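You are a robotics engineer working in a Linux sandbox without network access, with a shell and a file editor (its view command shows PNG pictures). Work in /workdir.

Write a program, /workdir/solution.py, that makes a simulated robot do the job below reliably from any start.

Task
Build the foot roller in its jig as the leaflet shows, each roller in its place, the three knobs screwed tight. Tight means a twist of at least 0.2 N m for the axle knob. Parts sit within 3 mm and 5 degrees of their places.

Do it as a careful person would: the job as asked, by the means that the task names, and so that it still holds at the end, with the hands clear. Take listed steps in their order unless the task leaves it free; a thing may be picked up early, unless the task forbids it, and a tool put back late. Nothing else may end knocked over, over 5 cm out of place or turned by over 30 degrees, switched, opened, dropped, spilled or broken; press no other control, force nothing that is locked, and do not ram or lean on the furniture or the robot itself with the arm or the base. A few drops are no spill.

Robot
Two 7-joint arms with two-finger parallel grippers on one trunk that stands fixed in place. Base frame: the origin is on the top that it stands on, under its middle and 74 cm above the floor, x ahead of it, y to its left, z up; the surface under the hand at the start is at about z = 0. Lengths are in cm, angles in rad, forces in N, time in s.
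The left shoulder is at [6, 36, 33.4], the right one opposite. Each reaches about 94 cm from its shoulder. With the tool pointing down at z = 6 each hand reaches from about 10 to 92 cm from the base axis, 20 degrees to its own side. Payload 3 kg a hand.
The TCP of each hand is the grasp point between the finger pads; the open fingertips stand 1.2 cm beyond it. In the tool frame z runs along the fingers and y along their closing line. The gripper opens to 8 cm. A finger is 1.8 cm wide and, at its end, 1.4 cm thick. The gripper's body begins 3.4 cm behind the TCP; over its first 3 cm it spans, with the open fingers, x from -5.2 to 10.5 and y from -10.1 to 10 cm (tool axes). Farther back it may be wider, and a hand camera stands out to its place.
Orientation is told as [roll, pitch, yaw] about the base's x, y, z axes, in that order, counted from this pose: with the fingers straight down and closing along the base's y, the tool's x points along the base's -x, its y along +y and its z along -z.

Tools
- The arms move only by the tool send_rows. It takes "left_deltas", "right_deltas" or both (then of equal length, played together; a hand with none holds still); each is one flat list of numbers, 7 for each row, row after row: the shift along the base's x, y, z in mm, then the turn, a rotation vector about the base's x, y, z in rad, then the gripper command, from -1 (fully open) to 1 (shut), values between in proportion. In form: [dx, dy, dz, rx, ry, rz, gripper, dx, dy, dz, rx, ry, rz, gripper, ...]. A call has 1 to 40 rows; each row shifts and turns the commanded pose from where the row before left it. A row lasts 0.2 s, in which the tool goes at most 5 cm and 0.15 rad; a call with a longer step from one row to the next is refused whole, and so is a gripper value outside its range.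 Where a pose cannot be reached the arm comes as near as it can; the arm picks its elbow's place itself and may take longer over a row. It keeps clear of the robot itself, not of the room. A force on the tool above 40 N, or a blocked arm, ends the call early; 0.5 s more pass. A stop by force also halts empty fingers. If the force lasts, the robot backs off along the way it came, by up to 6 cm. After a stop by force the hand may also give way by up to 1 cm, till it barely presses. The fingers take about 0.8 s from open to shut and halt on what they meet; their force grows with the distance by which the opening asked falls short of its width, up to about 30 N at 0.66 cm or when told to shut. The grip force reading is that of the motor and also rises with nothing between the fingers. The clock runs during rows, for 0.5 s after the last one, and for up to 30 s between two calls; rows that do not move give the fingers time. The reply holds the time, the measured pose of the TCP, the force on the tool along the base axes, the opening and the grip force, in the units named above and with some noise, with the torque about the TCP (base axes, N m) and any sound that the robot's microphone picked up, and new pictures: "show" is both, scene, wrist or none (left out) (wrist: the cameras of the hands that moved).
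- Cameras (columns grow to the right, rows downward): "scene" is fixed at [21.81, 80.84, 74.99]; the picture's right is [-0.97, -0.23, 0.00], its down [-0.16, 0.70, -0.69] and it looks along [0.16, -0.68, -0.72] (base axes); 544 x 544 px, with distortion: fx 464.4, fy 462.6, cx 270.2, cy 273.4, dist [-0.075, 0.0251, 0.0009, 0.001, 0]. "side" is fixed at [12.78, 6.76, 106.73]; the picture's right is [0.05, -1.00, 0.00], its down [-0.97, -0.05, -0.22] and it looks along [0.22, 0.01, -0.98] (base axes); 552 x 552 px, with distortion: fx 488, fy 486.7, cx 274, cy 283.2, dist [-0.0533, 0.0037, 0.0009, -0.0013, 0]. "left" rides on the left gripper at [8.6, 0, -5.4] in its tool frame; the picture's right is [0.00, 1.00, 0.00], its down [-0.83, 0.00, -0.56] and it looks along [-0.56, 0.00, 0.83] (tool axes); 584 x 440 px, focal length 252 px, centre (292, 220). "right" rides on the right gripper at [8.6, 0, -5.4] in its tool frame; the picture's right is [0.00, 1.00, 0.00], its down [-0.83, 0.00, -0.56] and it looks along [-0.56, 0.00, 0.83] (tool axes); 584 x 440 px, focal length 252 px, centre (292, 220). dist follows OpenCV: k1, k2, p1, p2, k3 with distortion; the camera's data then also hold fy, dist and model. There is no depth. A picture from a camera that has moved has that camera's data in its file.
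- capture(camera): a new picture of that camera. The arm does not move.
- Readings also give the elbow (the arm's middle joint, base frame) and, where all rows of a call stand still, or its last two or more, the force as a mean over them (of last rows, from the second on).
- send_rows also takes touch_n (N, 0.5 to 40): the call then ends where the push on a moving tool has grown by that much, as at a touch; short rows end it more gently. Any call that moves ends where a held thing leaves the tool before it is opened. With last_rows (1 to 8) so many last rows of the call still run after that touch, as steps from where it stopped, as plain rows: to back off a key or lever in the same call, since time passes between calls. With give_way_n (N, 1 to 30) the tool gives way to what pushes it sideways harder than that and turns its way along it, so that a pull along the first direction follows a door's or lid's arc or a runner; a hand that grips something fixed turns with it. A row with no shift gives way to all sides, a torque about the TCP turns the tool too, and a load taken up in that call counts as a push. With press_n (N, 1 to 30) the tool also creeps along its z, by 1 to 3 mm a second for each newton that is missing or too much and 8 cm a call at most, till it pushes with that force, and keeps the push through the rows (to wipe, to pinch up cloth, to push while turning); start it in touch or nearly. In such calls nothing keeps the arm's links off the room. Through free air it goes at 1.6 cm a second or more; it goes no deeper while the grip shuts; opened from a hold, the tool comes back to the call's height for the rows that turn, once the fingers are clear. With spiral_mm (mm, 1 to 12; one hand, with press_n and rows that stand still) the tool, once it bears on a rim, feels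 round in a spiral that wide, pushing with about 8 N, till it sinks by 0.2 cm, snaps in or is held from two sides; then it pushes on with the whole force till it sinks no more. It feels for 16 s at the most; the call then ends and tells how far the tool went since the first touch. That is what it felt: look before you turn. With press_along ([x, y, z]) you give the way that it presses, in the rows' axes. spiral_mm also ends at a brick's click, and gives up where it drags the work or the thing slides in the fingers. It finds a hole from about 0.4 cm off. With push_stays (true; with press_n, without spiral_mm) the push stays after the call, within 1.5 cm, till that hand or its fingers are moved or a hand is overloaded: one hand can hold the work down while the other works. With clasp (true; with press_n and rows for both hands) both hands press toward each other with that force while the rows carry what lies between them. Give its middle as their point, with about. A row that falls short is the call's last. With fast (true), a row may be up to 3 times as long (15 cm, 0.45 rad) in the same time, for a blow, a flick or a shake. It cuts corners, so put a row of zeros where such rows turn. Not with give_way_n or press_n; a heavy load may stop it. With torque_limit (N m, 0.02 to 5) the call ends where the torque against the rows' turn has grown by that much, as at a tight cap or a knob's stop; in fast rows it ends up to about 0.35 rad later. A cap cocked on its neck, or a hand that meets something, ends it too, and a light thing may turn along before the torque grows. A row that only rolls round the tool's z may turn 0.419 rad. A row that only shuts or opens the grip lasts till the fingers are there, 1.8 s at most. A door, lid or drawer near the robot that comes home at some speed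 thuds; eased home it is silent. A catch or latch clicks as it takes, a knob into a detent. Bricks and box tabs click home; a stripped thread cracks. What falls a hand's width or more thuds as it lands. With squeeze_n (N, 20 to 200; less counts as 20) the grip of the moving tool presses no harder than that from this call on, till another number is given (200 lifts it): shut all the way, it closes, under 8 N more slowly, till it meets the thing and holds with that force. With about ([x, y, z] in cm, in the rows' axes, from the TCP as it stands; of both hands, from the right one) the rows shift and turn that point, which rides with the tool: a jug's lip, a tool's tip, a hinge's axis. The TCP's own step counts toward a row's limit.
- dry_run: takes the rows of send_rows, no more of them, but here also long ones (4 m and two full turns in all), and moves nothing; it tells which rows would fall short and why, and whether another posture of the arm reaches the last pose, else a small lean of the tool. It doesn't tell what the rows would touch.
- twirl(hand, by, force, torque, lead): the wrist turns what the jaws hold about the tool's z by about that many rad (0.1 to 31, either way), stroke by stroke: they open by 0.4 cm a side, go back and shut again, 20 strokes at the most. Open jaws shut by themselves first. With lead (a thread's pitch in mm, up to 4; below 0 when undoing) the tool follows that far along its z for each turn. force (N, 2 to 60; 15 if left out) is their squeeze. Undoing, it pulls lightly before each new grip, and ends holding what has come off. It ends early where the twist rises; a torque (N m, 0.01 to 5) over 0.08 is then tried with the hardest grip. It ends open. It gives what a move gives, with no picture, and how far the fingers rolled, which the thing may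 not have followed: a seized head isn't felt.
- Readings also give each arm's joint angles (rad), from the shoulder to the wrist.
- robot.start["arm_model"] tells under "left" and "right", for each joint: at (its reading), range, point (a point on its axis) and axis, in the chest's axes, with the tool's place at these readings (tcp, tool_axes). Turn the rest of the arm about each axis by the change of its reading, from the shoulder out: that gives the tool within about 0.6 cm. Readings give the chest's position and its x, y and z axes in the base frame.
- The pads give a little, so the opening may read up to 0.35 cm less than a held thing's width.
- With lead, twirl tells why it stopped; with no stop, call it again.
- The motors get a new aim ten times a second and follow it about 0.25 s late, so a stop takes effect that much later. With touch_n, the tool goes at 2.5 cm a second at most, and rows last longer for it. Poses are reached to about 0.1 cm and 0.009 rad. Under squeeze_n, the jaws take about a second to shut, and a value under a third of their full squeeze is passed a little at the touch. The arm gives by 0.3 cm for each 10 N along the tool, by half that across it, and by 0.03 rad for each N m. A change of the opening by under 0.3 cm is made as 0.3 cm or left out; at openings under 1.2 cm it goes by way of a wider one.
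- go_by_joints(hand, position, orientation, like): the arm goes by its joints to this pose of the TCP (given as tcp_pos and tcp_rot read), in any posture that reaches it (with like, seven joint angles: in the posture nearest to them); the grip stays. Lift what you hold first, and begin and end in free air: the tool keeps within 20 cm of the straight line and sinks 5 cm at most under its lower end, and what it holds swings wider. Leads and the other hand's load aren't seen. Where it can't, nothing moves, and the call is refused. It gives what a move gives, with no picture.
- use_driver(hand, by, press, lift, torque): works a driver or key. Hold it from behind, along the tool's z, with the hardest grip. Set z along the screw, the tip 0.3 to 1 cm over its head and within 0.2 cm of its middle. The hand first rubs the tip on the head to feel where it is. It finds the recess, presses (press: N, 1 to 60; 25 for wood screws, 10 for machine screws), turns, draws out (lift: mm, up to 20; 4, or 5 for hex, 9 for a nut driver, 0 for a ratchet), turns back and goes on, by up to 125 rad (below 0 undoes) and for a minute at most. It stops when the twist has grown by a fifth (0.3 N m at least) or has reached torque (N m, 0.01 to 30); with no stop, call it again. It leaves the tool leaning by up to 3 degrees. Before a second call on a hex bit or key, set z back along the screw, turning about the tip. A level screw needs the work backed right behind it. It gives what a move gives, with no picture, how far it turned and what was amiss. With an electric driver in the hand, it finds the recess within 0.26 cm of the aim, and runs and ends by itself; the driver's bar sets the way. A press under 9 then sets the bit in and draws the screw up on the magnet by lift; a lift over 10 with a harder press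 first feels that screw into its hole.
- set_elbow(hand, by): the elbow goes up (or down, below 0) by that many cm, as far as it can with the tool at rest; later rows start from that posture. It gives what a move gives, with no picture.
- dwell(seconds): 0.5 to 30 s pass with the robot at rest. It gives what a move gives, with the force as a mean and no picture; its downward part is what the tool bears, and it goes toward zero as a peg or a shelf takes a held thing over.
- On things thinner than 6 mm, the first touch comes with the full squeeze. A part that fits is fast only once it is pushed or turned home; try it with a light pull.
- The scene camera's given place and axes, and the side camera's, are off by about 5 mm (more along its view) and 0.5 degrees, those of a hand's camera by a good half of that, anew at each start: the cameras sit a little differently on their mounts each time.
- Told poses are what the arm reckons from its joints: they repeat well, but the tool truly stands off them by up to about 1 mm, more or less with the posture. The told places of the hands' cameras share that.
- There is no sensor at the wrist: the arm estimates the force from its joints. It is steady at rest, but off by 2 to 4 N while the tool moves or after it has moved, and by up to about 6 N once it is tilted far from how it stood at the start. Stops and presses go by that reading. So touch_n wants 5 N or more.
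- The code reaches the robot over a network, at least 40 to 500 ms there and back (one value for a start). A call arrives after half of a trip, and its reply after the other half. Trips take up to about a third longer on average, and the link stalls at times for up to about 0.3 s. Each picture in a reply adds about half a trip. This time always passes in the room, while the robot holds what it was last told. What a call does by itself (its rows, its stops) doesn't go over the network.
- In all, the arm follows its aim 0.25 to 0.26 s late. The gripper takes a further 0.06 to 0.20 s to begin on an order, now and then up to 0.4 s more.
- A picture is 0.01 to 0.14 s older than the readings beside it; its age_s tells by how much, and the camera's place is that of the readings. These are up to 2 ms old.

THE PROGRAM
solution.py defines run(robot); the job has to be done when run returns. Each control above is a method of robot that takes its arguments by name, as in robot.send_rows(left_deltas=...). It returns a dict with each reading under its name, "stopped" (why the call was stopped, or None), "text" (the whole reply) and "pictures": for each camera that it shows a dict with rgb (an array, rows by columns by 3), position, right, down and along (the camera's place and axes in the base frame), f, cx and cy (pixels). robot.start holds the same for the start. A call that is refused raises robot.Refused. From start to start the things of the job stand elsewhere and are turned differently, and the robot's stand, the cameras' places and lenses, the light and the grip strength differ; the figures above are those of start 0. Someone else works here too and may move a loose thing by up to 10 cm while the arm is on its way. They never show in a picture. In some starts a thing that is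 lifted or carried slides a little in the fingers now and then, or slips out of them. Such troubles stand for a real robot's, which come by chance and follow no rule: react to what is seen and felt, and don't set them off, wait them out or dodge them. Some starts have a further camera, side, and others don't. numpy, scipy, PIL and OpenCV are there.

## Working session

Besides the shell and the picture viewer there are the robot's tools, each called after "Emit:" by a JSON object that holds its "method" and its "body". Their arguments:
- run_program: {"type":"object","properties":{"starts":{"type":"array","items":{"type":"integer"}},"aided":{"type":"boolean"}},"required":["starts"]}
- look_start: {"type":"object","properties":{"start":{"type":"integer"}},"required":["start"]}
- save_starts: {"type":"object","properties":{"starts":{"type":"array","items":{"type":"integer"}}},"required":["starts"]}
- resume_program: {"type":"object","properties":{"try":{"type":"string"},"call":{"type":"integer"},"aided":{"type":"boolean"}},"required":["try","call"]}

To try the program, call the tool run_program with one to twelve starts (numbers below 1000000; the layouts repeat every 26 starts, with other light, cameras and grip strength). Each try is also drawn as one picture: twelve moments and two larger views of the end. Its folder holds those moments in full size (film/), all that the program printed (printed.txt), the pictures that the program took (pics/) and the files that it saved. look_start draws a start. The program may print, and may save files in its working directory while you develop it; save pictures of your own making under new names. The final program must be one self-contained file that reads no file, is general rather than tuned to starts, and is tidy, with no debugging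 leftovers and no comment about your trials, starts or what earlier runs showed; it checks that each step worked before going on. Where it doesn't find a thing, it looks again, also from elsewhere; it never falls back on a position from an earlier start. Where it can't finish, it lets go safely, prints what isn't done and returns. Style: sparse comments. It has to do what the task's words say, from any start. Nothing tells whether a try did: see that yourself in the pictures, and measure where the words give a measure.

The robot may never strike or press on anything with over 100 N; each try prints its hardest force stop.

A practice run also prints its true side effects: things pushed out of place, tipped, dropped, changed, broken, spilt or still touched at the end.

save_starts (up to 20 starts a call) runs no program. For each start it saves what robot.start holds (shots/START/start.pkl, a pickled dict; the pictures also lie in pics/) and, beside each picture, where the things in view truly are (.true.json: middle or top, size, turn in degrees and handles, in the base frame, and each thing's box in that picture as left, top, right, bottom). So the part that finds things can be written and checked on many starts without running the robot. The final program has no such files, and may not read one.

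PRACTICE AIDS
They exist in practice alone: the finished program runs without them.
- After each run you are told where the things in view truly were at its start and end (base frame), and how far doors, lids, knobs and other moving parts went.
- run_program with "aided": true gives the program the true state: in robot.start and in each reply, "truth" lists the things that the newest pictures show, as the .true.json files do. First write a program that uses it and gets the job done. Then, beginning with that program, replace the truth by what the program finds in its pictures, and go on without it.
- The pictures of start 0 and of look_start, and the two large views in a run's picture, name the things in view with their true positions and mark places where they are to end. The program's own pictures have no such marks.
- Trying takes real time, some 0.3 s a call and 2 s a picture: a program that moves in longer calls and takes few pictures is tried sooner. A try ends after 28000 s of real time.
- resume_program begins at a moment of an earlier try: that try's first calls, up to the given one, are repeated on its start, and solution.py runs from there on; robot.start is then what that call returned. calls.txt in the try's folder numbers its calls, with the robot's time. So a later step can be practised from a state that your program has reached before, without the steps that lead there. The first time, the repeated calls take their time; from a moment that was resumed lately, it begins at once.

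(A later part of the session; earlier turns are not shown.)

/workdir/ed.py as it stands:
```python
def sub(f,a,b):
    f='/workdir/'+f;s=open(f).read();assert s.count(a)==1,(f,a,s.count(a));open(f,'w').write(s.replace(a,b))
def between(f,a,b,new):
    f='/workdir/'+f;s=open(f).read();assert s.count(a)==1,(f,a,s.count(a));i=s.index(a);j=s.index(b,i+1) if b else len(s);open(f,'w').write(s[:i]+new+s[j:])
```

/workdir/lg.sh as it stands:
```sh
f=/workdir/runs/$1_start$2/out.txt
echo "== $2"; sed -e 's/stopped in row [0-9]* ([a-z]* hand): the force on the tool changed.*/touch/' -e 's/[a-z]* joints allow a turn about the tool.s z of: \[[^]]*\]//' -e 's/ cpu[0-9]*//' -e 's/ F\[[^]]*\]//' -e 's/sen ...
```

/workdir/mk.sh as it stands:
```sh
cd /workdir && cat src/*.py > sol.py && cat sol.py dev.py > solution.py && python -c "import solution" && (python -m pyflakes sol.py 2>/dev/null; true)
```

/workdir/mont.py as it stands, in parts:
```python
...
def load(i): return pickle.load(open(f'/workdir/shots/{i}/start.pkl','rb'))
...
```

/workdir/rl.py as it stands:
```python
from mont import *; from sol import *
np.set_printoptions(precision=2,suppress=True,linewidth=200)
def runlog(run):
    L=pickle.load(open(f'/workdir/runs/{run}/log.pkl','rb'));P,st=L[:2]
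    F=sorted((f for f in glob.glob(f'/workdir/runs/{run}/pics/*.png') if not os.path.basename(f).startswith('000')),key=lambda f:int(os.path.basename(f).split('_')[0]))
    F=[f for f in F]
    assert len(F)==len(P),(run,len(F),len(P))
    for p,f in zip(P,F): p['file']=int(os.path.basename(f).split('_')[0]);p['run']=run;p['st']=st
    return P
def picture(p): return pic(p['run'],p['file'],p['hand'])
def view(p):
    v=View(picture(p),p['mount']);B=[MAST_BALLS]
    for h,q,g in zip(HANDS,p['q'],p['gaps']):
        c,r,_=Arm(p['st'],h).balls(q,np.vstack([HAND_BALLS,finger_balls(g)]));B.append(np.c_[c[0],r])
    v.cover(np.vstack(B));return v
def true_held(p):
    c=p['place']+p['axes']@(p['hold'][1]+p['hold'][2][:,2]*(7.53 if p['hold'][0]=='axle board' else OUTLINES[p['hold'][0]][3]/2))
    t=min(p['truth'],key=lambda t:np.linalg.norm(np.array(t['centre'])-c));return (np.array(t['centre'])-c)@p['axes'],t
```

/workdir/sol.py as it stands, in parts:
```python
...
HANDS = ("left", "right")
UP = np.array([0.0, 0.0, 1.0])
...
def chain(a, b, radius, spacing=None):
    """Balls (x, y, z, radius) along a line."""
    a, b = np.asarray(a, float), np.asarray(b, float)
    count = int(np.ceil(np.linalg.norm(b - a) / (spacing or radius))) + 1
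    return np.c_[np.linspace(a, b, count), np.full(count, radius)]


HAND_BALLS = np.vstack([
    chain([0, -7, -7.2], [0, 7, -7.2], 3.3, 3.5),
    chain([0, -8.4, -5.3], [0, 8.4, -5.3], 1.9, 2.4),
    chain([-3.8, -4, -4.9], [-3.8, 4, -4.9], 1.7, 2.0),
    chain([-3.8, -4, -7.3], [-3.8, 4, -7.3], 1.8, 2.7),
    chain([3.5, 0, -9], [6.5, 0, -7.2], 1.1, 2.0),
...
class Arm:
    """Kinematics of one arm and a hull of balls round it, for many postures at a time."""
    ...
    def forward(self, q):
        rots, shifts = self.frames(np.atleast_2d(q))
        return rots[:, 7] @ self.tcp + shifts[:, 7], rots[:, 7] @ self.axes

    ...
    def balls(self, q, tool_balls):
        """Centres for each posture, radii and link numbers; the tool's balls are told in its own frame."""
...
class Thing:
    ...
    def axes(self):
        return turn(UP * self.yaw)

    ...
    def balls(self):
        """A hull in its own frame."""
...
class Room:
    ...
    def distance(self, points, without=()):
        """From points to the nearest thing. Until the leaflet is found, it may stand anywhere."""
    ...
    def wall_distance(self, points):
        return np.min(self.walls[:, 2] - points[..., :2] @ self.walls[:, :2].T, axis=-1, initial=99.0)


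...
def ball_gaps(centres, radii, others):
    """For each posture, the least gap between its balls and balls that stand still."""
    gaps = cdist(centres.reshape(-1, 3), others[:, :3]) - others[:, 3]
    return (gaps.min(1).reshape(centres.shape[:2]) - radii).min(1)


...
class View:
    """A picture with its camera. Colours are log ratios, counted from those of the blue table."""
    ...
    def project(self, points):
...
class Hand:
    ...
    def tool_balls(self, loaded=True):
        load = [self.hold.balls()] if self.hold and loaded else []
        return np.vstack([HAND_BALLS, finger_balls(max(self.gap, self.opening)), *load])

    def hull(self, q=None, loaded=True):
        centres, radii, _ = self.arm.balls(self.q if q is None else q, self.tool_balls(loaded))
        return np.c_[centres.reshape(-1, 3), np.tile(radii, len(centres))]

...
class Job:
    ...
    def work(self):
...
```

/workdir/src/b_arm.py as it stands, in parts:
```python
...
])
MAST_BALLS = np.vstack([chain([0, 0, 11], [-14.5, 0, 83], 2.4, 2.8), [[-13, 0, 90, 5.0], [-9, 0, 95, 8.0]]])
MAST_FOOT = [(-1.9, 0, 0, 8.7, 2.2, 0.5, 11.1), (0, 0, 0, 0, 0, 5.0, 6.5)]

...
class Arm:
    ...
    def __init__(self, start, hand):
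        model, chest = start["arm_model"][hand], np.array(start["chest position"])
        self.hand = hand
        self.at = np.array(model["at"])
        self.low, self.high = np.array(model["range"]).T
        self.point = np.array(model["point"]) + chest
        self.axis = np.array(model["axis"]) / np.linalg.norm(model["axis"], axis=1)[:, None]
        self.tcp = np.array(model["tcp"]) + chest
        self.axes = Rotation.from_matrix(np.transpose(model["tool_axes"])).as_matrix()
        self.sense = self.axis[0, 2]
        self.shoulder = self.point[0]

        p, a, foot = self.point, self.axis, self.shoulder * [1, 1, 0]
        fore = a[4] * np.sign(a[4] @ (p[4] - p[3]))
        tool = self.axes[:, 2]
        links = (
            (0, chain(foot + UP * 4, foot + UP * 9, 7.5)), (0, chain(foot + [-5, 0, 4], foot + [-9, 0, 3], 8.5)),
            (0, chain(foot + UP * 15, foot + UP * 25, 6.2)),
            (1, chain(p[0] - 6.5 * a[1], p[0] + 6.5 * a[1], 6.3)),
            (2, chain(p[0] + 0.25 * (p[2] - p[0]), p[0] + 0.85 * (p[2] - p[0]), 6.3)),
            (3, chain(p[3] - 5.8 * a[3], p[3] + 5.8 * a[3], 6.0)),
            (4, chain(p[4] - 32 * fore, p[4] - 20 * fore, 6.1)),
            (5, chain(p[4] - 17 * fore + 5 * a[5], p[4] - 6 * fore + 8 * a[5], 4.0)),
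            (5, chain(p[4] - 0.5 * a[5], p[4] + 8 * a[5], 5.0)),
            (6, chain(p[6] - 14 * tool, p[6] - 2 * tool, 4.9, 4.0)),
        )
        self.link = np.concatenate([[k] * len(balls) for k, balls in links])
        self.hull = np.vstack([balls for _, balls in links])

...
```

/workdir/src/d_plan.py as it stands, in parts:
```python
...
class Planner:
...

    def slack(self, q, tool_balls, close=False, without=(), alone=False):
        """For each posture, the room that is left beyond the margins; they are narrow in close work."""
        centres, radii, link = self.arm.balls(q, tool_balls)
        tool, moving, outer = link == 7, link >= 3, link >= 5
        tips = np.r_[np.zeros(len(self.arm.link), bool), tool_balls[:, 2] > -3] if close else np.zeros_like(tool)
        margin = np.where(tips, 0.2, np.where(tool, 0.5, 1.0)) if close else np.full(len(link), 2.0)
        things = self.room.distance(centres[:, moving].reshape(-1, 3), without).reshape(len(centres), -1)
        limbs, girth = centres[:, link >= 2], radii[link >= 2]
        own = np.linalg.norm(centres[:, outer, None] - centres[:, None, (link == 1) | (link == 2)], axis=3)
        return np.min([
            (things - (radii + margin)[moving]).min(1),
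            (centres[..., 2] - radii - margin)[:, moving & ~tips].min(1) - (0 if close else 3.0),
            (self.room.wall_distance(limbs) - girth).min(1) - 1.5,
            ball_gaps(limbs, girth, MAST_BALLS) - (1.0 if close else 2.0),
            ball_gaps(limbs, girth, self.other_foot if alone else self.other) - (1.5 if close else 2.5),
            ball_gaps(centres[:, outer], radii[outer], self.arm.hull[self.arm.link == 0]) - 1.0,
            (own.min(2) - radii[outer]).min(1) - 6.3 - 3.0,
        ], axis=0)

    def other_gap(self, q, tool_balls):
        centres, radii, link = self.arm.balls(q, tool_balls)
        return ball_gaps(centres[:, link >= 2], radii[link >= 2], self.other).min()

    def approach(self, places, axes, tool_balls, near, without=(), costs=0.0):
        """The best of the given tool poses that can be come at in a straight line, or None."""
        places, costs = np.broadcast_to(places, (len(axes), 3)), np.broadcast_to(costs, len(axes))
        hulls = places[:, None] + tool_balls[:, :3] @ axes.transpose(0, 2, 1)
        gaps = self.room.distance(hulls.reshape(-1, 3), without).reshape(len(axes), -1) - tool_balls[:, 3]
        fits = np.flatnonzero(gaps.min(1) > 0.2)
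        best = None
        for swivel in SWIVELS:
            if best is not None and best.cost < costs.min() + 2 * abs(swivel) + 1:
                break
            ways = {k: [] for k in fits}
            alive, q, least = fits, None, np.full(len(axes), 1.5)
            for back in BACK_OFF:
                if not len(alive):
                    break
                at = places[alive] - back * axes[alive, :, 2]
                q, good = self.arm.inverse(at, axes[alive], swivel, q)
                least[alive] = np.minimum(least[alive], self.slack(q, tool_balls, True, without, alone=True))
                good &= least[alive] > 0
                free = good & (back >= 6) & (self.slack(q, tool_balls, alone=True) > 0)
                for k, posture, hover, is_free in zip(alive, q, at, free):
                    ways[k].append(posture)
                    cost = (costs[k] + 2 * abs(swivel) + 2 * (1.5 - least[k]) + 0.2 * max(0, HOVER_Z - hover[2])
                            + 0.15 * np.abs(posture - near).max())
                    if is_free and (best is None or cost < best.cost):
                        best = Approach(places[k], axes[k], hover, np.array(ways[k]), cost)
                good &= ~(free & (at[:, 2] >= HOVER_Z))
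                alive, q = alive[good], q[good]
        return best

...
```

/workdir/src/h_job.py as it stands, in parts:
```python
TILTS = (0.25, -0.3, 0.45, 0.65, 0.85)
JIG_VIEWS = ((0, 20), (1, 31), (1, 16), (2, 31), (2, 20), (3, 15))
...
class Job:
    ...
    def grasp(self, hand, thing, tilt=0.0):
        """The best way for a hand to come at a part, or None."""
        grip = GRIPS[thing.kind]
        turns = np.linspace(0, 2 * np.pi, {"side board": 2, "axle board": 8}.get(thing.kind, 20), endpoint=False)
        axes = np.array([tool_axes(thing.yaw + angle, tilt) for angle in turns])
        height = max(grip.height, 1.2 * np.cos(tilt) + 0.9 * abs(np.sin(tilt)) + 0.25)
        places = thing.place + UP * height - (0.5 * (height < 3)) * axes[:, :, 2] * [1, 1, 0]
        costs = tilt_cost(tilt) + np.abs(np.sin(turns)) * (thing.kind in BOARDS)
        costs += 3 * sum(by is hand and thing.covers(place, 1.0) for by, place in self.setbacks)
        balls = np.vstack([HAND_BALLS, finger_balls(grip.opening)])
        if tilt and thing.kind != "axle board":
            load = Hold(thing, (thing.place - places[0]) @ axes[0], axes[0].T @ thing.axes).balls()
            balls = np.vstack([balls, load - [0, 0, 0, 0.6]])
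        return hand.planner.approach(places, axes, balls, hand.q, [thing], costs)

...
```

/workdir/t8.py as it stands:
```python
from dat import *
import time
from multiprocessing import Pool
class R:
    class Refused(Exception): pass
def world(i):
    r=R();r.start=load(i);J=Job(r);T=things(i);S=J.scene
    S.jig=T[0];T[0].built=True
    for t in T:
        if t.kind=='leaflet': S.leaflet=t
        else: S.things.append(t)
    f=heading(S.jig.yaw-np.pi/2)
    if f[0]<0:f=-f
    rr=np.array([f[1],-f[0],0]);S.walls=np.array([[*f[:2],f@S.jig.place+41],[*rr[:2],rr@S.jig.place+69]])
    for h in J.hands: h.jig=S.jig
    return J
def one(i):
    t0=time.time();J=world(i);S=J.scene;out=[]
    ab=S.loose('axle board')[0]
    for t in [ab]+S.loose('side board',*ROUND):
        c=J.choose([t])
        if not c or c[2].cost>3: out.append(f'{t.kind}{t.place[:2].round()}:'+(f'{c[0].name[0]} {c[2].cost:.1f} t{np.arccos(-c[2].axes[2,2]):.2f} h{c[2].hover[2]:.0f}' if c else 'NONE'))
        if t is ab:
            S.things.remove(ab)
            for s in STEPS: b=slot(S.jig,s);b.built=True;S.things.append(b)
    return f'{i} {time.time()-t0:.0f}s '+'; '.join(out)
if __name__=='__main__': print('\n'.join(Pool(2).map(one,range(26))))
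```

View /workdir/runs/013_start9/film/11_981s.png

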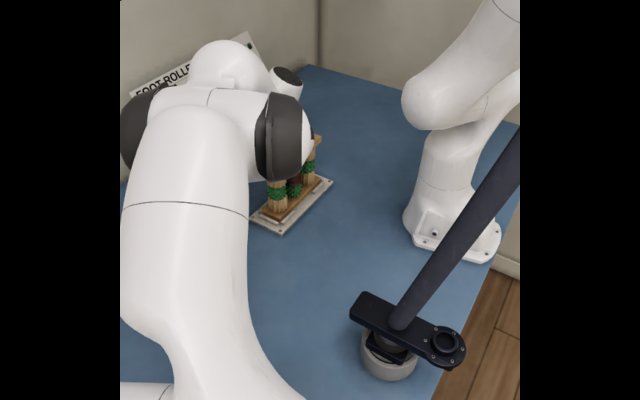

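```bash
cd /workdir && cat dat.py | head -30; cat > t14.py <<'E'
from dat import *
ims=[]
for i,cam in ((0,'scene'),(9,'scene'),(0,'side'),(3,'scene')):
    st=load(i)
    if cam not in st['pictures']: continue
    v=View(st['pictures'][cam]);im=np.ascontiguousarray(v.rgb.astype(np.uint8)[...,::-1]);m=np.zeros(im.shape[:2],np.uint8)
    for h in HANDS:
        c,r,l=Arm(st,h).balls(np.array(st[h+'_joint angles']),HAND_BALLS)
        m[:]=0
        for p,rr,k in zip(c[0],r,l):
            d=(p-v.place)@v.axes[:,2]
            if d>rr+3 and k>=3:
                u=np.cross(p-v.place,UP);u/=np.linalg.norm(u);w=np.cross(p-v.place,u);w/=np.linalg.norm(w)
                a=np.linspace(0,6.28,24)[:,None];cv2.fillConvexPoly(m,v.project(p+rr*(np.cos(a)*u+np.sin(a)*w)).astype(np.int32),1)
        cv2.drawContours(im,cv2.findContours(m,cv2.RETR_LIST,cv2.CHAIN_APPROX_NONE)[0],-1,(0,0,255) if h=='left' else (255,0,0),1)
    ims.append(cv2.resize(im,(544,544)))
cv2.imwrite('v/a.png',np.vstack([np.hstack(ims[:2]),np.hstack(ims[2:4])]))
E
python t14.py
```

```text
from mont import *; from sol import *; from lay import jig
import t5
RUNS=(29,32,34,35,38,39,40,43,44,46,47,49)
def data(r): return pickle.load(open(f'/workdir/runs/010_start{r}/log.pkl','rb'))
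def things(i):
    out=[];x,y,a=jig(i);out.append(Thing('jig',[x,y,0],a))
    for t in truth(i%26):
        n=t['name'];c=np.array([*t['centre'][:2],0]);yaw=np.radians(t['yaw'])
        if 'leaflet' in n:
            f=heading(yaw+np.pi/2)
            if f[0]<0: f=-f;yaw+=np.pi
            out.append(Thing('leaflet',c-f*19.3/2,yaw))
        else: out.append(Thing({'axle knob':'knob'}.get(n,n.replace(' roller','')),c,yaw))
    return out
np.set_printoptions(precision=2,suppress=True,linewidth=170)
```

View /workdir/v/a.png

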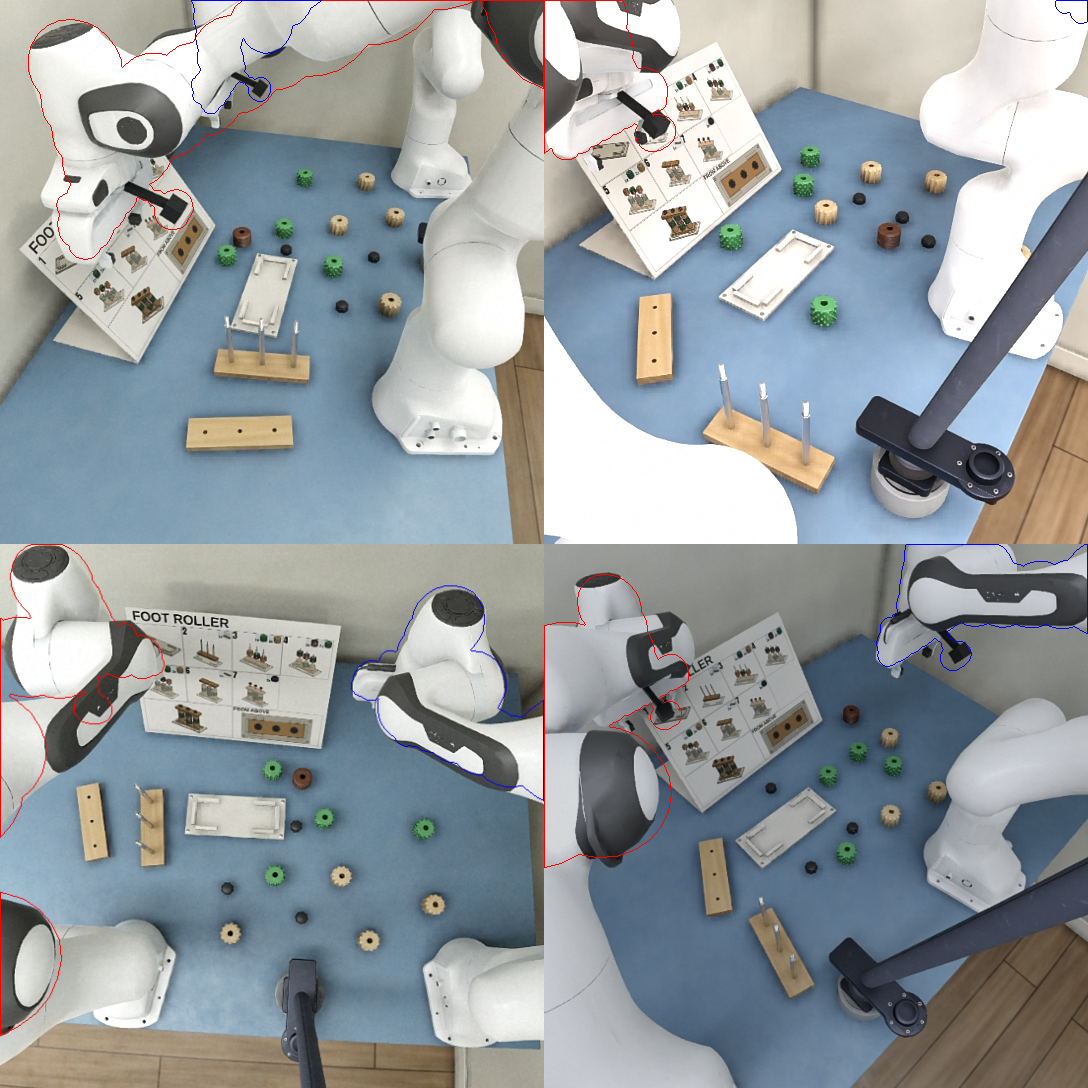

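```bash
cd /workdir && python - <<'E'
from ed import *
sub('src/b_arm.py','''        tool = self.axes[:, 2]
''','''        tool, aside = self.axes[:, 2], self.sense * a[5]
''')
sub('src/b_arm.py','''            (5, chain(p[4] - 17 * fore + 5 * a[5], p[4] - 6 * fore + 8 * a[5], 4.0)),
            (5, chain(p[4] - 0.5 * a[5], p[4] + 8 * a[5], 5.0)),
''','''            (5, chain(p[4] - 17 * fore + 5 * aside, p[4] - 6 * fore + 8 * aside, 4.0)),
            (5, chain(p[4] - 0.5 * aside, p[4] + 8 * aside, 5.0)),
''')
E
sh mk.sh; sed -i 's/((0,.scene.),(9,.scene.),(0,.side.),(3,.scene.))/[(i,"side") for i in range(14) if "side" in load(i)["pictures"]][:3]+[(3,"scene")]/; s/and k>=3/and k>=0/' t14.py; python t14.py
```

```text
(no output)
```

View /workdir/v/a.png

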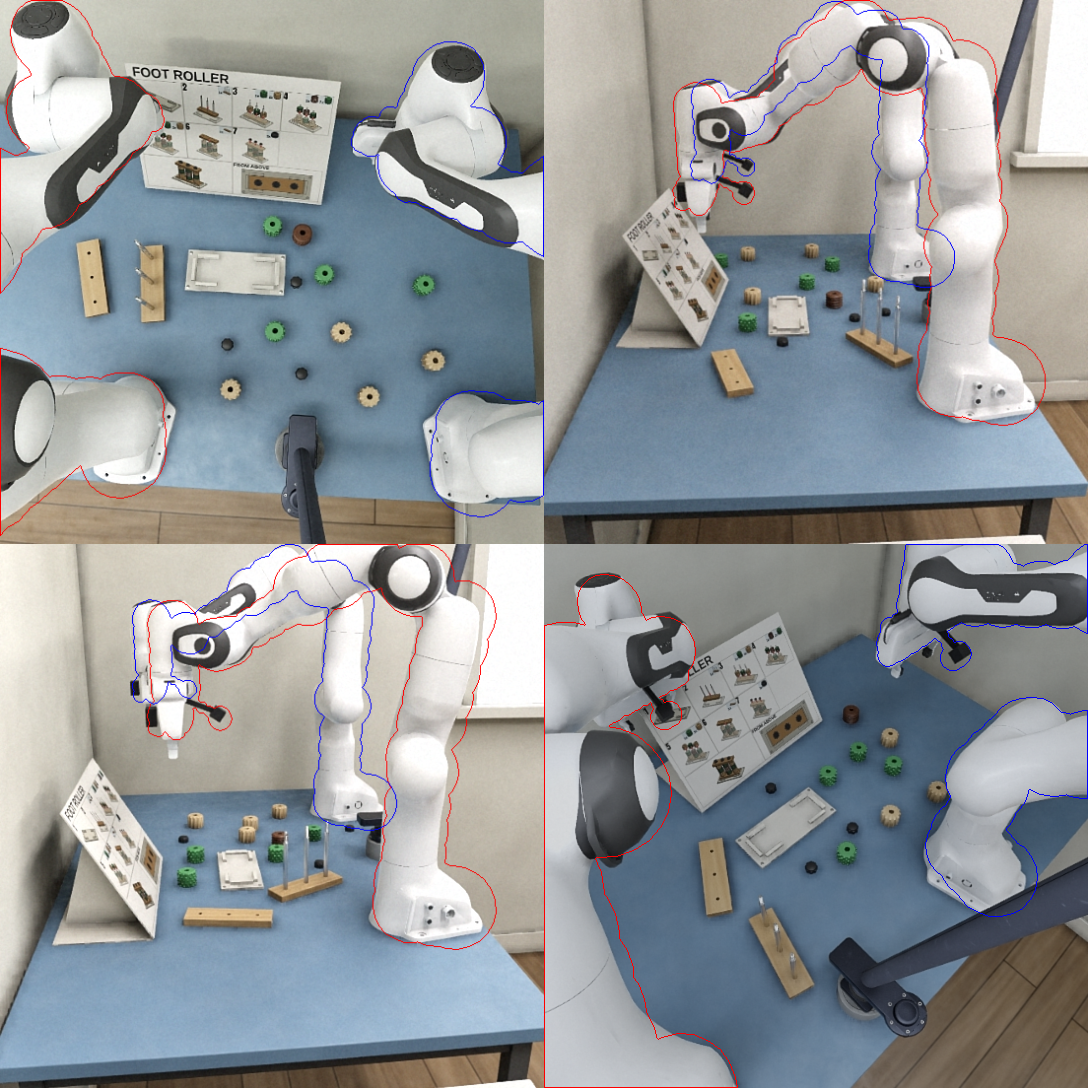

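```bash
cd /workdir && cat > t15.py <<'E'
from t8 import *
from rl import runlog
for s,n0,n1 in ((16,24,29),(19,110,121)):
    P=pickle.load(open(f'runs/013_start{s}/log.pkl','rb'))[0]
    J=world(s);S=J.scene
    print(s,'leaflet',S.leaflet.place,np.degrees(S.leaflet.yaw))
    for p in P:
        if n0-6<=p['n']<=n1+2: print(p['n'],p['hand'],p['place'],*p['q'],[(t['centre'],t['yaw']) for t in p['truth'] if 'leaf' in t['name']])
    print(''.join(open(f'runs/013_start{s}/calls.txt').readlines()[n0-1:n1]))
    a=[p for p in P if p['n']<=n0][-1];b=[p for p in P if p['n']>n0][0]
    S.things=[]
    for k,h in enumerate(J.hands):
        Q=np.linspace(a['q'][k],b['q'][k],30);c,r,l=h.arm.balls(Q,h.tool_balls())
        d=(S.distance(c[:,l>=3].reshape(-1,3)).reshape(30,-1)-r[l>=3]).min(1);print(h.name,d[::2],h.arm.forward(Q[::6])[0])
E
python t15.py
```

```text
16 leaflet [48.25  9.37  0.  ] -91.0
18 left [37.42  6.29 15.99] [ 0.76 -0.02  0.    2.62  0.    0.55 -2.38] [-0.31 -0.73  0.01  2.63  0.01  1.24  1.67] [([57.9, 9.2, 13.3], -91.0)]
20 left [37.42  6.29 31.  ] [ 0.74 -0.32  0.02  2.48  0.01  0.99 -0.82] [-0.31 -0.73  0.01  2.63  0.01  1.24  1.67] [([57.9, 9.2, 13.3], -91.0)]
22 left [37.41  6.24 19.97] [ 0.73 -0.12  0.03  2.6   0.01  0.67 -0.82] [-0.31 -0.73  0.01  2.63  0.01  1.24  1.67] [([57.9, 9.2, 13.3], -91.0)]
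24 left [37.39  6.28 14.97] [ 0.64  0.    0.12  2.62 -0.01  0.52  0.77] [-0.31 -0.73  0.01  2.63  0.01  1.24  1.67] [([57.9, 9.2, 13.3], -91.0)]
29 right [37.45  5.99 19.95] [ 0.02  0.13 -0.02  2.13  0.01  0.88  1.67] [ 0.9   0.12  0.03  2.29 -0.01  0.73 -0.63] [([59.5, 12.2, 13.3], -97.0)]
31 right [37.45  5.97 31.06] [ 0.02  0.13 -0.02  2.13  0.01  0.88  1.67] [ 0.84 -0.04  0.09  2.18  0.01  1.   -2.22] [([59.5, 12.2, 13.3], -97.0)]
24 43.5 s capture
25 47.1 s go_by_joints
26 48.7 s go_by_joints
27 51.3 s go_by_joints
28 53.8 s go_by_joints
29 54.1 s capture

left [15.58 13.76 12.03 10.4   8.88  7.32  5.82  4.44  3.13  1.83  0.72 -0.18 -0.18  0.3   3.65] [[37.41  6.3  15.  ]
 [44.11  9.86 16.83]
 [50.26 14.91 18.78]
 [55.54 21.35 20.86]
 [59.65 28.95 23.04]]
right [37.65 35.32 33.39 29.17 24.89 21.43 19.16 17.8  16.27 15.77 14.24 13.65 13.5  13.54 14.27] [[ 37.5  -45.65  37.02]
 [ 43.48 -37.69  35.1 ]
 [ 47.06 -27.33  32.32]
 [ 47.29 -15.45  28.69]
 [ 43.59  -3.28  24.24]]
19 leaflet [ 53.96 -20.71   0.  ] -87.0
110 right [ 37.59 -18.35  22.19] [0.3  0.48 0.   1.61 0.   1.05 0.69] [ 0.53 -0.4  -0.02  2.8  -0.01  0.74 -1.05] [([63.6, -20.2, 13.3], -87.0)]
121 left [ 12.24 -17.37  20.67] [ 1.41  0.14  0.05  2.24 -0.01  0.76  1.77] [ 0.75 -1.1  -0.78  2.57 -0.68  1.52 -1.31] [([63.2, -22.0, 13.3], -87.0)]
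123 left [ 12.23 -17.38   7.48] [ 1.4   0.42  0.05  2.26 -0.04  0.47  1.8 ] [ 0.75 -1.1  -0.78  2.57 -0.68  1.52 -1.31] [([63.2, -22.0, 13.3], -87.0)]
110 184.9 s capture
111 186.1 s send_rows
112 187.1 s send_rows
113 189.7 s send_rows
114 191.7 s send_rows
115 193.0 s send_rows
116 194.6 s send_rows
117 197.0 s send_rows
118 199.8 s go_by_joints
119 202.5 s go_by_joints
120 204.5 s go_by_joints
121 204.8 s capture

left [ 5.84  2.21  1.85  3.86  6.76  9.86 13.14 16.55 20.06 23.65 26.88 23.3  19.94 16.93 14.43] [[ 70.98  15.91  24.99]
 [ 62.21   2.42  24.23]
 [ 50.68  -8.    23.4 ]
 [ 37.41 -14.8   22.5 ]
 [ 23.47 -17.76  21.52]]
right [20.64 21.37 22.17 23.02 23.9  24.8  25.7  26.57 27.41 28.18 28.87 29.46 29.95 30.31 30.57] [[ 37.55 -18.34  22.18]
 [ 39.23 -22.3   27.7 ]
 [ 39.9  -27.46  32.45]
 [ 39.67 -33.57  35.84]
 [ 38.71 -40.24  37.38]]
```

```bash
cd /workdir && sh lg.sh 013 16 150 | tail -22; grep -n capture runs/013_start16/calls.txt | tail -7
```

```text
  #276 {'touch_n': 6} [37.52  0.2  17.09] gap 2.49 touch
#276 t456 pic54 tighten left knob@[37.47  0.24 15.  ]
  #277 twirl {'by': 14} [37.51  0.24 16.9 ] gap 3.92 fingers rolled: 13.998 strokes: 6
  #279 twirl {'by': 14} [37.47  0.24 16.67] gap 4.03 fingers rolled: 13.998 strokes: 6
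  #281 twirl {'by': 14} [37.42  0.21 16.37] gap 4.12 fingers rolled: 11.816 strokes: 6 stopped: the twist at the wrist rose to the torque asked for
#282 t620 pic54 fit knob,0,15.0
#282 t620 pic54 take left knob@[ 29.28 -19.49   0.  ] cost0.1 tilt0.00 yaw2.5
  #294 pic57 inhand axle knob err(tool) [ 0.1  -0.01  0.05] tilt 0 yaw 150.0 vs -90.1
  #297 {'touch_n': 6} [37.51  5.95 16.98] gap 2.55 touch
#297 t643 pic57 tighten left knob@[37.48  5.97 15.  ]
  #298 twirl {'by': 14} [37.48  5.96 16.76] gap 4.03 fingers rolled: 13.998 strokes: 6
  #300 twirl {'by': 14} [37.49  6.   16.5 ] gap 4.12 fingers rolled: 13.998 strokes: 6
  #302 twirl {'by': 14} [37.49  5.91 16.41] gap 4.09 fingers rolled: 12.706 strokes: 7 stopped: the twist at the wrist rose to the torque asked for
#303 t818 pic57 fit knob,1,15.0
#303 t818 pic57 take left knob@[42.04 21.05  0.  ] cost2.4 tilt0.00 yaw-1.9
  #315 pic60 inhand axle knob err(tool) [ 0.12 -0.    0.02] tilt 0 yaw -101.0 vs -90.4
  #318 {'touch_n': 6} [37.47 11.7  17.07] gap 2.63 touch
#318 t837 pic60 tighten left knob@[37.49 11.7  15.  ]
  #319 twirl {'by': 14} [37.47 11.83 16.77] gap 4.14 fingers rolled: 13.998 strokes: 6
  #321 twirl {'by': 14} [37.5  11.76 16.46] gap 4.2 fingers rolled: 13.998 strokes: 6
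  #323 twirl {'by': 14} [37.53 11.65 16.33] gap 4.17 fingers rolled: 11.205 strokes: 6 stopped: the twist at the wrist rose to the torque asked for
END 324 1000.5 19.251967433
273:273 450.6 s capture
285:285 624.3 s capture
287:287 626.9 s capture
294:294 639.0 s capture
306:306 820.9 s capture
308:308 823.2 s capture
315:315 833.5 s capture
```

```bash
cd /workdir && cat > solution.py <<'E'
import numpy as np,sys
np.set_printoptions(precision=2,suppress=True,linewidth=200)
def run(robot):
    sys.stdout=open('out.txt','w',1)
    S=dict(r=robot.start)
    pos=lambda:np.array(S['r']['left_tcp_pos'])
    def go(d,n=1,**k):
        S['r']=robot.send_rows(left_deltas=[*map(float,np.array(d)*10/n),0,0,0,1]*n,**k);return S['r']
    def to(p,n=1,**k): return go(np.array(p)-pos(),n,**k)
    print(pos(),S['r']['left_tcp_rot'],S['r']['left_finger_gap'])
    c=pos();to([*c[:2],17.8],3)
    def peck(dx,dy,step=0.15):
        to([c[0]+dx,c[1]+dy,17.55]);to([c[0]+dx,c[1]+dy,17.55]);a=pos()
        r=go([0,0,-0.9],int(0.9/step),touch_n=6);p=pos()
        print(f'{dx:+.2f} {dy:+.2f} from {a-c*[1,1,0]} at {p-c*[1,1,0]} F{r["left_ft_force"]} t{r["t"]}',bool(r['stopped']))
        go([0,0,17.55-p[2]])
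    for dx in (0,0.06,0.12,0.18,0.3,-0.06,-0.12,-0.18,-0.3): peck(dx,0)
    for dy in (0.06,0.12,0.18,0.3,-0.06,-0.12,-0.18,-0.3): peck(0,dy)
    peck(0,0,0.45);peck(0.4,0,0.45)
    for dx,dy in ((0.2,0),(0,0.25),(-0.15,-0.15),(0,0)):
        to([c[0]+dx,c[1]+dy,17.5]);go([0,0,-0.9],6,touch_n=6);a=pos()
        r=go([0,0,0],2,press_n=8,spiral_mm=3)
        print('spiral',dx,dy,a-c*[1,1,0],pos()-c*[1,1,0],r['t'],r['left_ft_force'],r['stopped'],[l for l in r['text'].split('\n') if 'went' in l])
        go([0,0,17.6-pos()[2]])
    robot.capture(camera='left')
E
```

```text
(no output)
```

Emit:
{"method": "resume_program", "body": {"try": "013_start16", "call": 273}}

```text
start 16: the program ran to its end; ended at 612 s after 94 calls; force stops 0; side effects: roller knob is still touched; picture: runs/015_start16/film.png
truly, at the start (base frame, cm): axle board middle [26.8, 41.8, 7.5], turned -107.0 degrees; side board middle [21.3, 21.6, 0.8], turned 2.0 degrees; fluted roller middle [39.4, -33.2, 1.8], turned 52.0 degrees; studded roller middle [22.8, -14.2, 1.8], turned -152.0 degrees; fluted roller middle [28.5, 7.2, 1.8], turned -162.0 degrees; studded roller middle [21.4, 13.2, 1.8], turned 160.0 degrees; ridged roller middle [14.6, -22.1, 1.8], turned 43.0 degrees; studded roller middle [53.8, -21.2, 1.8], turned -135.0 degrees; fluted roller middle [33.7, -9.4, 1.8], turned -177.0 degrees; studded roller middle [24.1, -26.0, 1.8], turned -51.0 degrees; fluted roller middle [16.8, 5.6, 1.8], turned -2.0 degrees; axle knob middle [42.1, 21.1, 0.9], turned -118.0 degrees; axle knob middle [42.3, 32.8, 0.9], turned -149.0 degrees; axle knob middle [29.3, -19.4, 0.9], turned 24.0 degrees; foot roller leaflet middle [57.9, 9.2, 13.3], turned -91.0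 degrees
truly, at the end (base frame, cm): axle board middle [37.6, 5.4, 8.7], turned -89.0 degrees; side board middle [37.6, 5.6, 14.6], turned -89.0 degrees; fluted roller middle [37.5, 11.0, 4.3], turned 126.0 degrees; studded roller middle [37.5, 11.2, 7.9], turned -96.0 degrees; fluted roller middle [37.5, 11.4, 11.5], turned -72.0 degrees; studded roller middle [37.6, 5.1, 4.6], turned 125.0 degrees; ridged roller middle [37.6, 5.3, 8.2], turned 79.0 degrees; studded roller middle [37.7, -0.5, 8.5], turned -80.0 degrees; fluted roller middle [37.6, -0.6, 4.9], turned -137.0 degrees; studded roller middle [37.6, 5.5, 11.8], turned 4.0 degrees; fluted roller middle [37.7, -0.3, 12.1], turned 51.0 degrees; axle knob middle [42.1, 21.1, 0.9], turned -118.0 degrees; axle knob middle [37.7, 0.0, 17.1], turned -161.0 degrees; axle knob middle [29.3, -19.4, 0.9], turned 24.0 degrees; foot roller leaflet middle [59.5, 12.2, 13.3], turned -97.0 degrees
```

```bash
cd /workdir && cut -c1-260 runs/015_start16/out.txt
```

```text
[37.5   0.22 23.65] [0.0, -0.004, -1.573] 2.6
+0.00 +0.00 from [-0.03  0.07 17.48] at [-0.05  0.04 17.05] F[-1.8, 1.2, 1.1] t456.1 True
+0.06 +0.00 from [ 0.07 -0.03 17.52] at [ 0.04  0.   17.3 ] F[-1.1, 0.8, 0.8] t460.9 True
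+0.12 +0.00 from [ 0.17 -0.01 17.52] at [ 0.19 -0.02 17.33] F[-0.9, 2.0, 1.7] t465.5 True
+0.18 +0.00 from [ 0.19  0.09 17.52] at [ 0.16  0.06 17.33] F[-1.1, -0.2, 1.5] t470.0 True
+0.30 +0.00 from [ 0.31 -0.02 17.54] at [ 0.31 -0.04 17.32] F[-0.6, 1.1, 0.7] t474.9 True
-0.06 +0.00 from [-0.1  -0.06 17.59] at [-0.08 -0.07 17.3 ] F[0.6, 1.9, 0.4] t479.4 True
-0.12 +0.00 from [-0.1   0.03 17.55] at [-0.07  0.03 17.04] F[-0.5, 1.8, 1.1] t484.6 True
-0.18 +0.00 from [-0.2   0.03 17.53] at [-0.13 -0.03 17.28] F[-1.3, 1.4, 0.1] t489.3 True
-0.30 +0.00 from [-0.29 -0.04 17.6 ] at [-0.27  0.   17.33] F[-1.6, 0.4, 0.5] t494.3 True
+0.00 +0.06 from [ 0.07 -0.02 17.59] at [ 0.08  0.   17.35] F[-1.5, 1.4, 1.8] t498.9 True
+0.00 +0.12 from [ 0.04  0.14 17.61] at [ 0.04  0.15 17.33] F[-0.9, 0.3, -0.1] t503.7 True
+0.00 +0.18 from [-0.03  0.19 17.6 ] at [-0.04  0.2  17.33] F[-1.8, 0.1, 0.4] t508.2 True
+0.00 +0.30 from [ 0.07  0.31 17.61] at [ 0.05  0.31 17.34] F[0.1, 0.5, 2.6] t512.7 True
+0.00 -0.06 from [-0.02 -0.07 17.54] at [-0.05 -0.03 17.02] F[-1.4, 1.8, 0.8] t517.5 True
+0.00 -0.12 from [-0.03 -0.06 17.56] at [-0.02 -0.07 17.27] F[-1.2, 0.0, 1.8] t523.0 True
+0.00 -0.18 from [ 0.01 -0.18 17.49] at [-0.01 -0.17 17.32] F[-0.3, 2.4, -0.1] t527.6 True
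+0.00 -0.30 from [-0.09 -0.29 17.61] at [-0.07 -0.31 17.33] F[-1.3, 2.0, 0.8] t532.2 True
+0.00 +0.00 from [ 0.03 -0.03 17.61] at [-0.04  0.07 17.04] F[-0.3, 0.0, 0.2] t536.8 True
+0.40 +0.00 from [ 0.37  0.09 17.52] at [ 0.41  0.07 17.32] F[-0.5, 0.8, 0.6] t541.0 True
spiral 0.2 0 [ 0.2   0.01 17.31] [ 0.03 -0.14 16.94] 561.8 [1.4, 6.2, 10.2] None ['the left tool went since the first touch: [-0.19, -0.13, -0.37]']
spiral 0 0.25 [ 0.1   0.23 17.49] [ 0.04  0.1  16.92] 568.0 [-0.9, 2.1, 0.4] stopped in row 2 (left hand): it sank and bears again, or is held from two sides; the commanded pose is now the measured one ['the left tool went since the first touch: [-0.08, -0.1, 
spiral -0.15 -0.15 [-0.06 -0.15 17.58] [-0.02 -0.39 16.9 ] 589.5 [1.5, 7.7, 9.7] None ['the left tool went since the first touch: [0.03, -0.21, -0.07]']
spiral 0 0 [ 0.  -0.1 17.5] [ 0.2  -0.25 17.45] 610.3 [-1.8, 3.6, 7.9] None ['the left tool went since the first touch: [0.2, -0.13, -0.04]']
```

```bash
cd /workdir && python - <<'E'
from ed import *
sub('src/b_arm.py','''            (0, chain(foot + UP * 4, foot + UP * 9, 7.5)), (0, chain(foot + [-5, 0, 4], foot + [-9, 0, 3], 8.5)),
''','''            (0, chain(foot + UP * 3, foot + UP * 9, 8.5)), (0, chain(foot + [-5, 0, 4], foot + [-9, 0, 3], 9.5)),
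''')
sub('src/b_arm.py','''MAST_BALLS = np.vstack([chain([0, 0, 11], [-14.5, 0, 83], 2.4, 2.8), [[-13, 0, 90, 5.0], [-9, 0, 95, 8.0]]])
''','''MAST_BALLS = np.vstack([chain([0, 0, 11], [-14.5, 0, 83], 2.4, 2.8), chain([-9.5, 0, 9.5], [5.7, 0, 9.5], 2.8),
                        [[0, 0, 3, 5.5], [-13, 0, 90, 5.0], [-9, 0, 95, 8.0]]])
''')
between('src/d_plan.py','    def slack(','    def other_gap','''    def slack(self, q, tool_balls, close=False, without=(), alone=False):
        """For each posture, the room that is left beyond the margins; they are narrow in close work."""
        centres, radii, link = self.arm.balls(q, tool_balls)
        tool, moving, outer = link == 7, link >= 3, link >= 5
        tips = np.r_[np.zeros(len(self.arm.link), bool), tool_balls[:, 2] > -3] if close else np.zeros_like(tool)
        margin = np.where(tips, 0.2, np.where(tool, 0.5, 1.0)) if close else np.full(len(link), 2.0)
        things = self.room.distance(centres[:, moving].reshape(-1, 3), without).reshape(len(centres), -1)
        limbs, girth = centres[:, link >= 2], radii[link >= 2]
        own = np.linalg.norm(centres[:, outer, None] - centres[:, None, (link == 1) | (link == 2)], axis=3)
        return np.min([
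            (things - (radii + margin)[moving]).min(1),
            (centres[..., 2] - radii - margin)[:, moving & ~tips].min(1) - (0 if close else 3.0),
            (self.room.wall_distance(limbs) - girth).min(1) - 1.5,
            ball_gaps(limbs, girth, MAST_BALLS) - (2.3 if close else 3.5),
            ball_gaps(limbs, girth, self.other_foot if alone else self.other) - (3.0 if close else 4.5),
            ball_gaps(centres[:, outer], radii[outer], self.arm.hull[self.arm.link == 0]) - 2.5,
            (own.min(2) - radii[outer]).min(1) - 6.3 - 3.0,
        ], axis=0)

''')
E
cp t8.py t8b.py; sh mk.sh; time python t8.py
```

```text
0 3s fluted[ 20. -28.]:l 7.5 t0.30 h20; knob[16.  0.]:l 6.7 t0.30 h22; knob[36.  2.]:r 8.8 t0.30 h22
1 3s studded[ 24. -37.]:l 6.5 t0.30 h20; fluted[ 29. -49.]:r 5.1 t0.25 h20; knob[13. -4.]:NONE
2 3s fluted[ 23. -33.]:l 4.2 t0.00 h21; knob[  5. -19.]:r 9.0 t0.65 h22
3 4s fluted[ 20. -46.]:r 6.9 t0.65 h23; fluted[ 12. -52.]:r 7.8 t0.65 h17; studded[ 32. -44.]:r 5.3 t0.25 h20; fluted[ 23. -32.]:l 6.5 t0.30 h20; knob[ 48. -18.]:r 8.4 t0.45 h21
4 4s axle board[26. 55.]:l 6.2 t0.30 h22; studded[10. 11.]:r 5.7 t0.30 h20; ridged[14. -5.]:r 7.1 t0.65 h23; fluted[  7. -18.]:l 7.5 t0.45 h22
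5 5s studded[  9. -10.]:l 7.6 t0.30 h20; studded[  9. -19.]:l 8.1 t0.30 h20; knob[50. 12.]:l 3.9 t0.00 h20; knob[30. -5.]:r 7.8 t0.25 h22
6 3s axle board[10. 24.]:r 9.4 t0.30 h22; studded[ 24. -34.]:l 3.0 tnan h21; fluted[45. -6.]:NONE
7 3s axle board[25. 39.]:r 7.1 t0.30 h22; studded[14. -9.]:l 3.7 t0.00 h24
8 3s axle board[  4. -15.]:l 8.6 t0.45 h32; fluted[ 29. -43.]:r 4.5 t0.00 h9; knob[14.  9.]:r 4.6 t0.00 h10
9 5s ridged[ 25. -42.]:r 6.0 t0.45 h22; fluted[  2. -50.]:r 10.3 t0.85 h19; knob[ 18. -46.]:r 8.7 t0.65 h22; knob[ 26. -51.]:r 5.2 t0.25 h22
10 5s axle board[24. 37.]:r 7.8 t0.30 h22; side board[36. 41.]:l 3.7 t0.00 h8; fluted[  9. -13.]:l 5.7 t0.25 h20; ridged[8. 9.]:r 8.4 t0.65 h23; fluted[17. 23.]:r 5.8 t0.30 h20; knob[ 9. 22.]:NONE
11 2s knob[29.  5.]:r 6.7 t0.30 h22
12 5s axle board[26. 36.]:r 3.9 t0.00 h34; side board[21. 55.]:l 5.7 t0.30 h22; fluted[  6. -11.]:l 6.3 t0.45 h22; knob[48. 18.]:l 8.3 t0.45 h21; knob[15. 24.]:NONE; knob[10.  8.]:r 8.7 t0.30 h22
13 3s fluted[ 9. -7.]:l 10.1 t0.85 h22
14 4s fluted[ 23. -38.]:l 7.6 t0.30 h20; studded[ 19. -27.]:NONE; knob[14. 10.]:r 3.2 t0.00 h22
15 2s axle board[18. 27.]:r 6.7 t0.30 h22; studded[ 31. -40.]:r 4.4 tnan h9; knob[ 36. -10.]:r 6.0 t0.30 h22
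16 4s axle board[27. 42.]:r 8.2 t0.25 h19; side board[21. 22.]:l 8.8 t0.45 h21; ridged[ 15. -22.]:l 8.1 t0.30 h20; fluted[34. -9.]:r 7.9 t0.30 h20
17 4s axle board[27. 51.]:l 6.3 t0.30 h22; studded[22. 35.]:l 7.6 t0.65 h23; fluted[11.  5.]:r 10.3 t0.85 h22; knob[45. 24.]:l 8.2 t0.30 h22
18 4s side board[47. 14.]:NONE; ridged[ 16. -23.]:l 8.8 t0.65 h23; knob[40. 27.]:l 5.6 t0.30 h22
19 3s studded[ 26. -50.]:r 4.5 t0.00 h9; fluted[ 12. -50.]:r 9.6 t0.85 h22; studded[ 20. -61.]:r 5.3 t0.25 h20; knob[ 48. -18.]:NONE
20 2s axle board[27. 42.]:r 6.8 t0.30 h22; knob[44. 23.]:NONE
21 5s studded[  8. -10.]:l 8.5 t0.45 h22; studded[ 21. -30.]:r 8.5 t0.65 h23; fluted[ 24. -52.]:r 4.4 t0.00 h9; knob[26. -5.]:NONE; knob[ 24. -37.]:r 7.4 t0.65 h22
22 3s studded[  5. -22.]:r 10.2 t0.85 h22
23 4s fluted[ 24. -40.]:l 9.2 t0.30 h20; studded[ 12. -65.]:r 5.1 t0.25 h20; ridged[ 31. -40.]:r 5.7 t0.00 h9; fluted[ 20. -48.]:r 7.1 t0.65 h23; studded[ 23. -31.]:l 4.0 t0.00 h21; knob[ 48. -25.]:r 5.3 t0.00 h20; knob[ 17. -55.]:r 6.1 t0.45 h21
24 4s axle board[22. 36.]:r 8.9 t0.30 h22; side board[47. 25.]:l 7.3 t0.25 h22; fluted[13. -5.]:r 9.4 t0.65 h23; studded[46.  7.]:l 7.1 t0.30 h20
25 2s axle board[27. 36.]:r 3.3 t0.00 h20; studded[11.  5.]:NONE/workdir/t8.py:22: RuntimeWarning: invalid value encountered in arccos
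  if not c or c[2].cost>3: out.append(f'{t.kind}{t.place[:2].round()}:'+(f'{c[0].name[0]} {c[2].cost:.1f} t{np.arccos(-c[2].axes[2,2]):.2f} h{c[2].hover[2]:.0f}' if c else 'NONE'))

real	0m50.826s
user	1m33.754s
sys	0m0.205s
```

```bash
cd /workdir && python - <<'E'
from ed import *
between('src/d_plan.py','        return np.min([\n            (things','    def other_gap','''        robot = np.min([
            ball_gaps(limbs, girth, MAST_BALLS) - (1.2 if close else 3.0),
            ball_gaps(limbs, girth, self.other_foot if alone else self.other) - (2.0 if close else 4.0),
            ball_gaps(centres[:, outer], radii[outer], self.arm.hull[self.arm.link == 0]) - 1.5,
        ], axis=0)
        return np.min([
            (things - (radii + margin)[moving]).min(1),
            (centres[..., 2] - radii - margin)[:, moving & ~tips].min(1) - (0 if close else 3.0),
            (self.room.wall_distance(limbs) - girth).min(1) - 1.5,
            (own.min(2) - radii[outer]).min(1) - 6.3 - 3.0,
            np.minimum(robot, robot / 3) if close else robot,
        ], axis=0)

''')
sub('src/d_plan.py','2 * (1.5 - least[k])','3 * (1.5 - least[k])')
sub('src/h_job.py','TILTS = (0.25, -0.3, 0.45, 0.65, 0.85)','TILTS = (0.25, -0.3, 0.45, -0.45, 0.65, 0.85, 1.05)')
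sub('src/h_job.py','.get(thing.kind, 20)','.get(thing.kind, 24)')
sub('t8.py',"if not c or c[2].cost>3:","if not c or c[2].cost>9:")
sub('t8.py',"np.arccos(-c[2].axes[2,2])","np.arccos(np.clip(-c[2].axes[2,2],-1,1))")
E
sh mk.sh; time python t8.py | grep ':'
```

```text
0 5s knob[36.  2.]:r 9.6 t0.45 h21
1 5s knob[13. -4.]:l 9.8 t0.45 h21
2 5s knob[  5. -19.]:l 10.0 t0.45 h21
3 6s fluted[ 12. -52.]:r 9.2 t0.65 h23; knob[ 48. -18.]:r 10.1 t0.45 h21
5 6s knob[30. -5.]:r 9.0 t0.25 h22
6 3s axle board[10. 24.]:r 9.7 t0.45 h21; fluted[45. -6.]:NONE
8 5s axle board[  4. -15.]:l 9.6 t0.30 h22
9 7s fluted[  2. -50.]:r 11.0 t0.85 h19; knob[ 18. -46.]:r 10.6 t0.65 h22
10 8s ridged[8. 9.]:r 9.7 t0.30 h20; knob[ 9. 22.]:r 9.5 t0.30 h26
12 9s knob[48. 18.]:l 9.0 t0.45 h21; knob[15. 24.]:r 12.5 t0.45 h21; knob[10.  8.]:r 9.2 t0.30 h22
13 4s fluted[ 9. -7.]:l 10.0 t0.45 h22
14 6s studded[ 19. -27.]:l 9.1 t0.30 h20
16 7s side board[21. 22.]:l 10.3 t0.45 h21; fluted[28.  7.]:r 10.3 t0.30 h17; fluted[34. -9.]:r 9.5 t0.30 h20
17 6s fluted[11.  5.]:r 10.0 t0.45 h22; knob[45. 24.]:l 9.2 t0.30 h22
18 3s side board[47. 14.]:NONE
19 4s fluted[ 12. -50.]:r 10.1 t0.85 h19; knob[ 48. -18.]:NONE
20 3s knob[44. 23.]:NONE
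21 5s knob[26. -5.]:NONE
22 5s studded[  5. -22.]:r 10.7 t0.85 h22
23 7s fluted[ 24. -40.]:l 9.7 t0.25 h20
25 5s studded[11.  5.]:r 10.4 t0.45 h22
real	1m11.335s
user	2m11.501s
sys	0m0.134s
```

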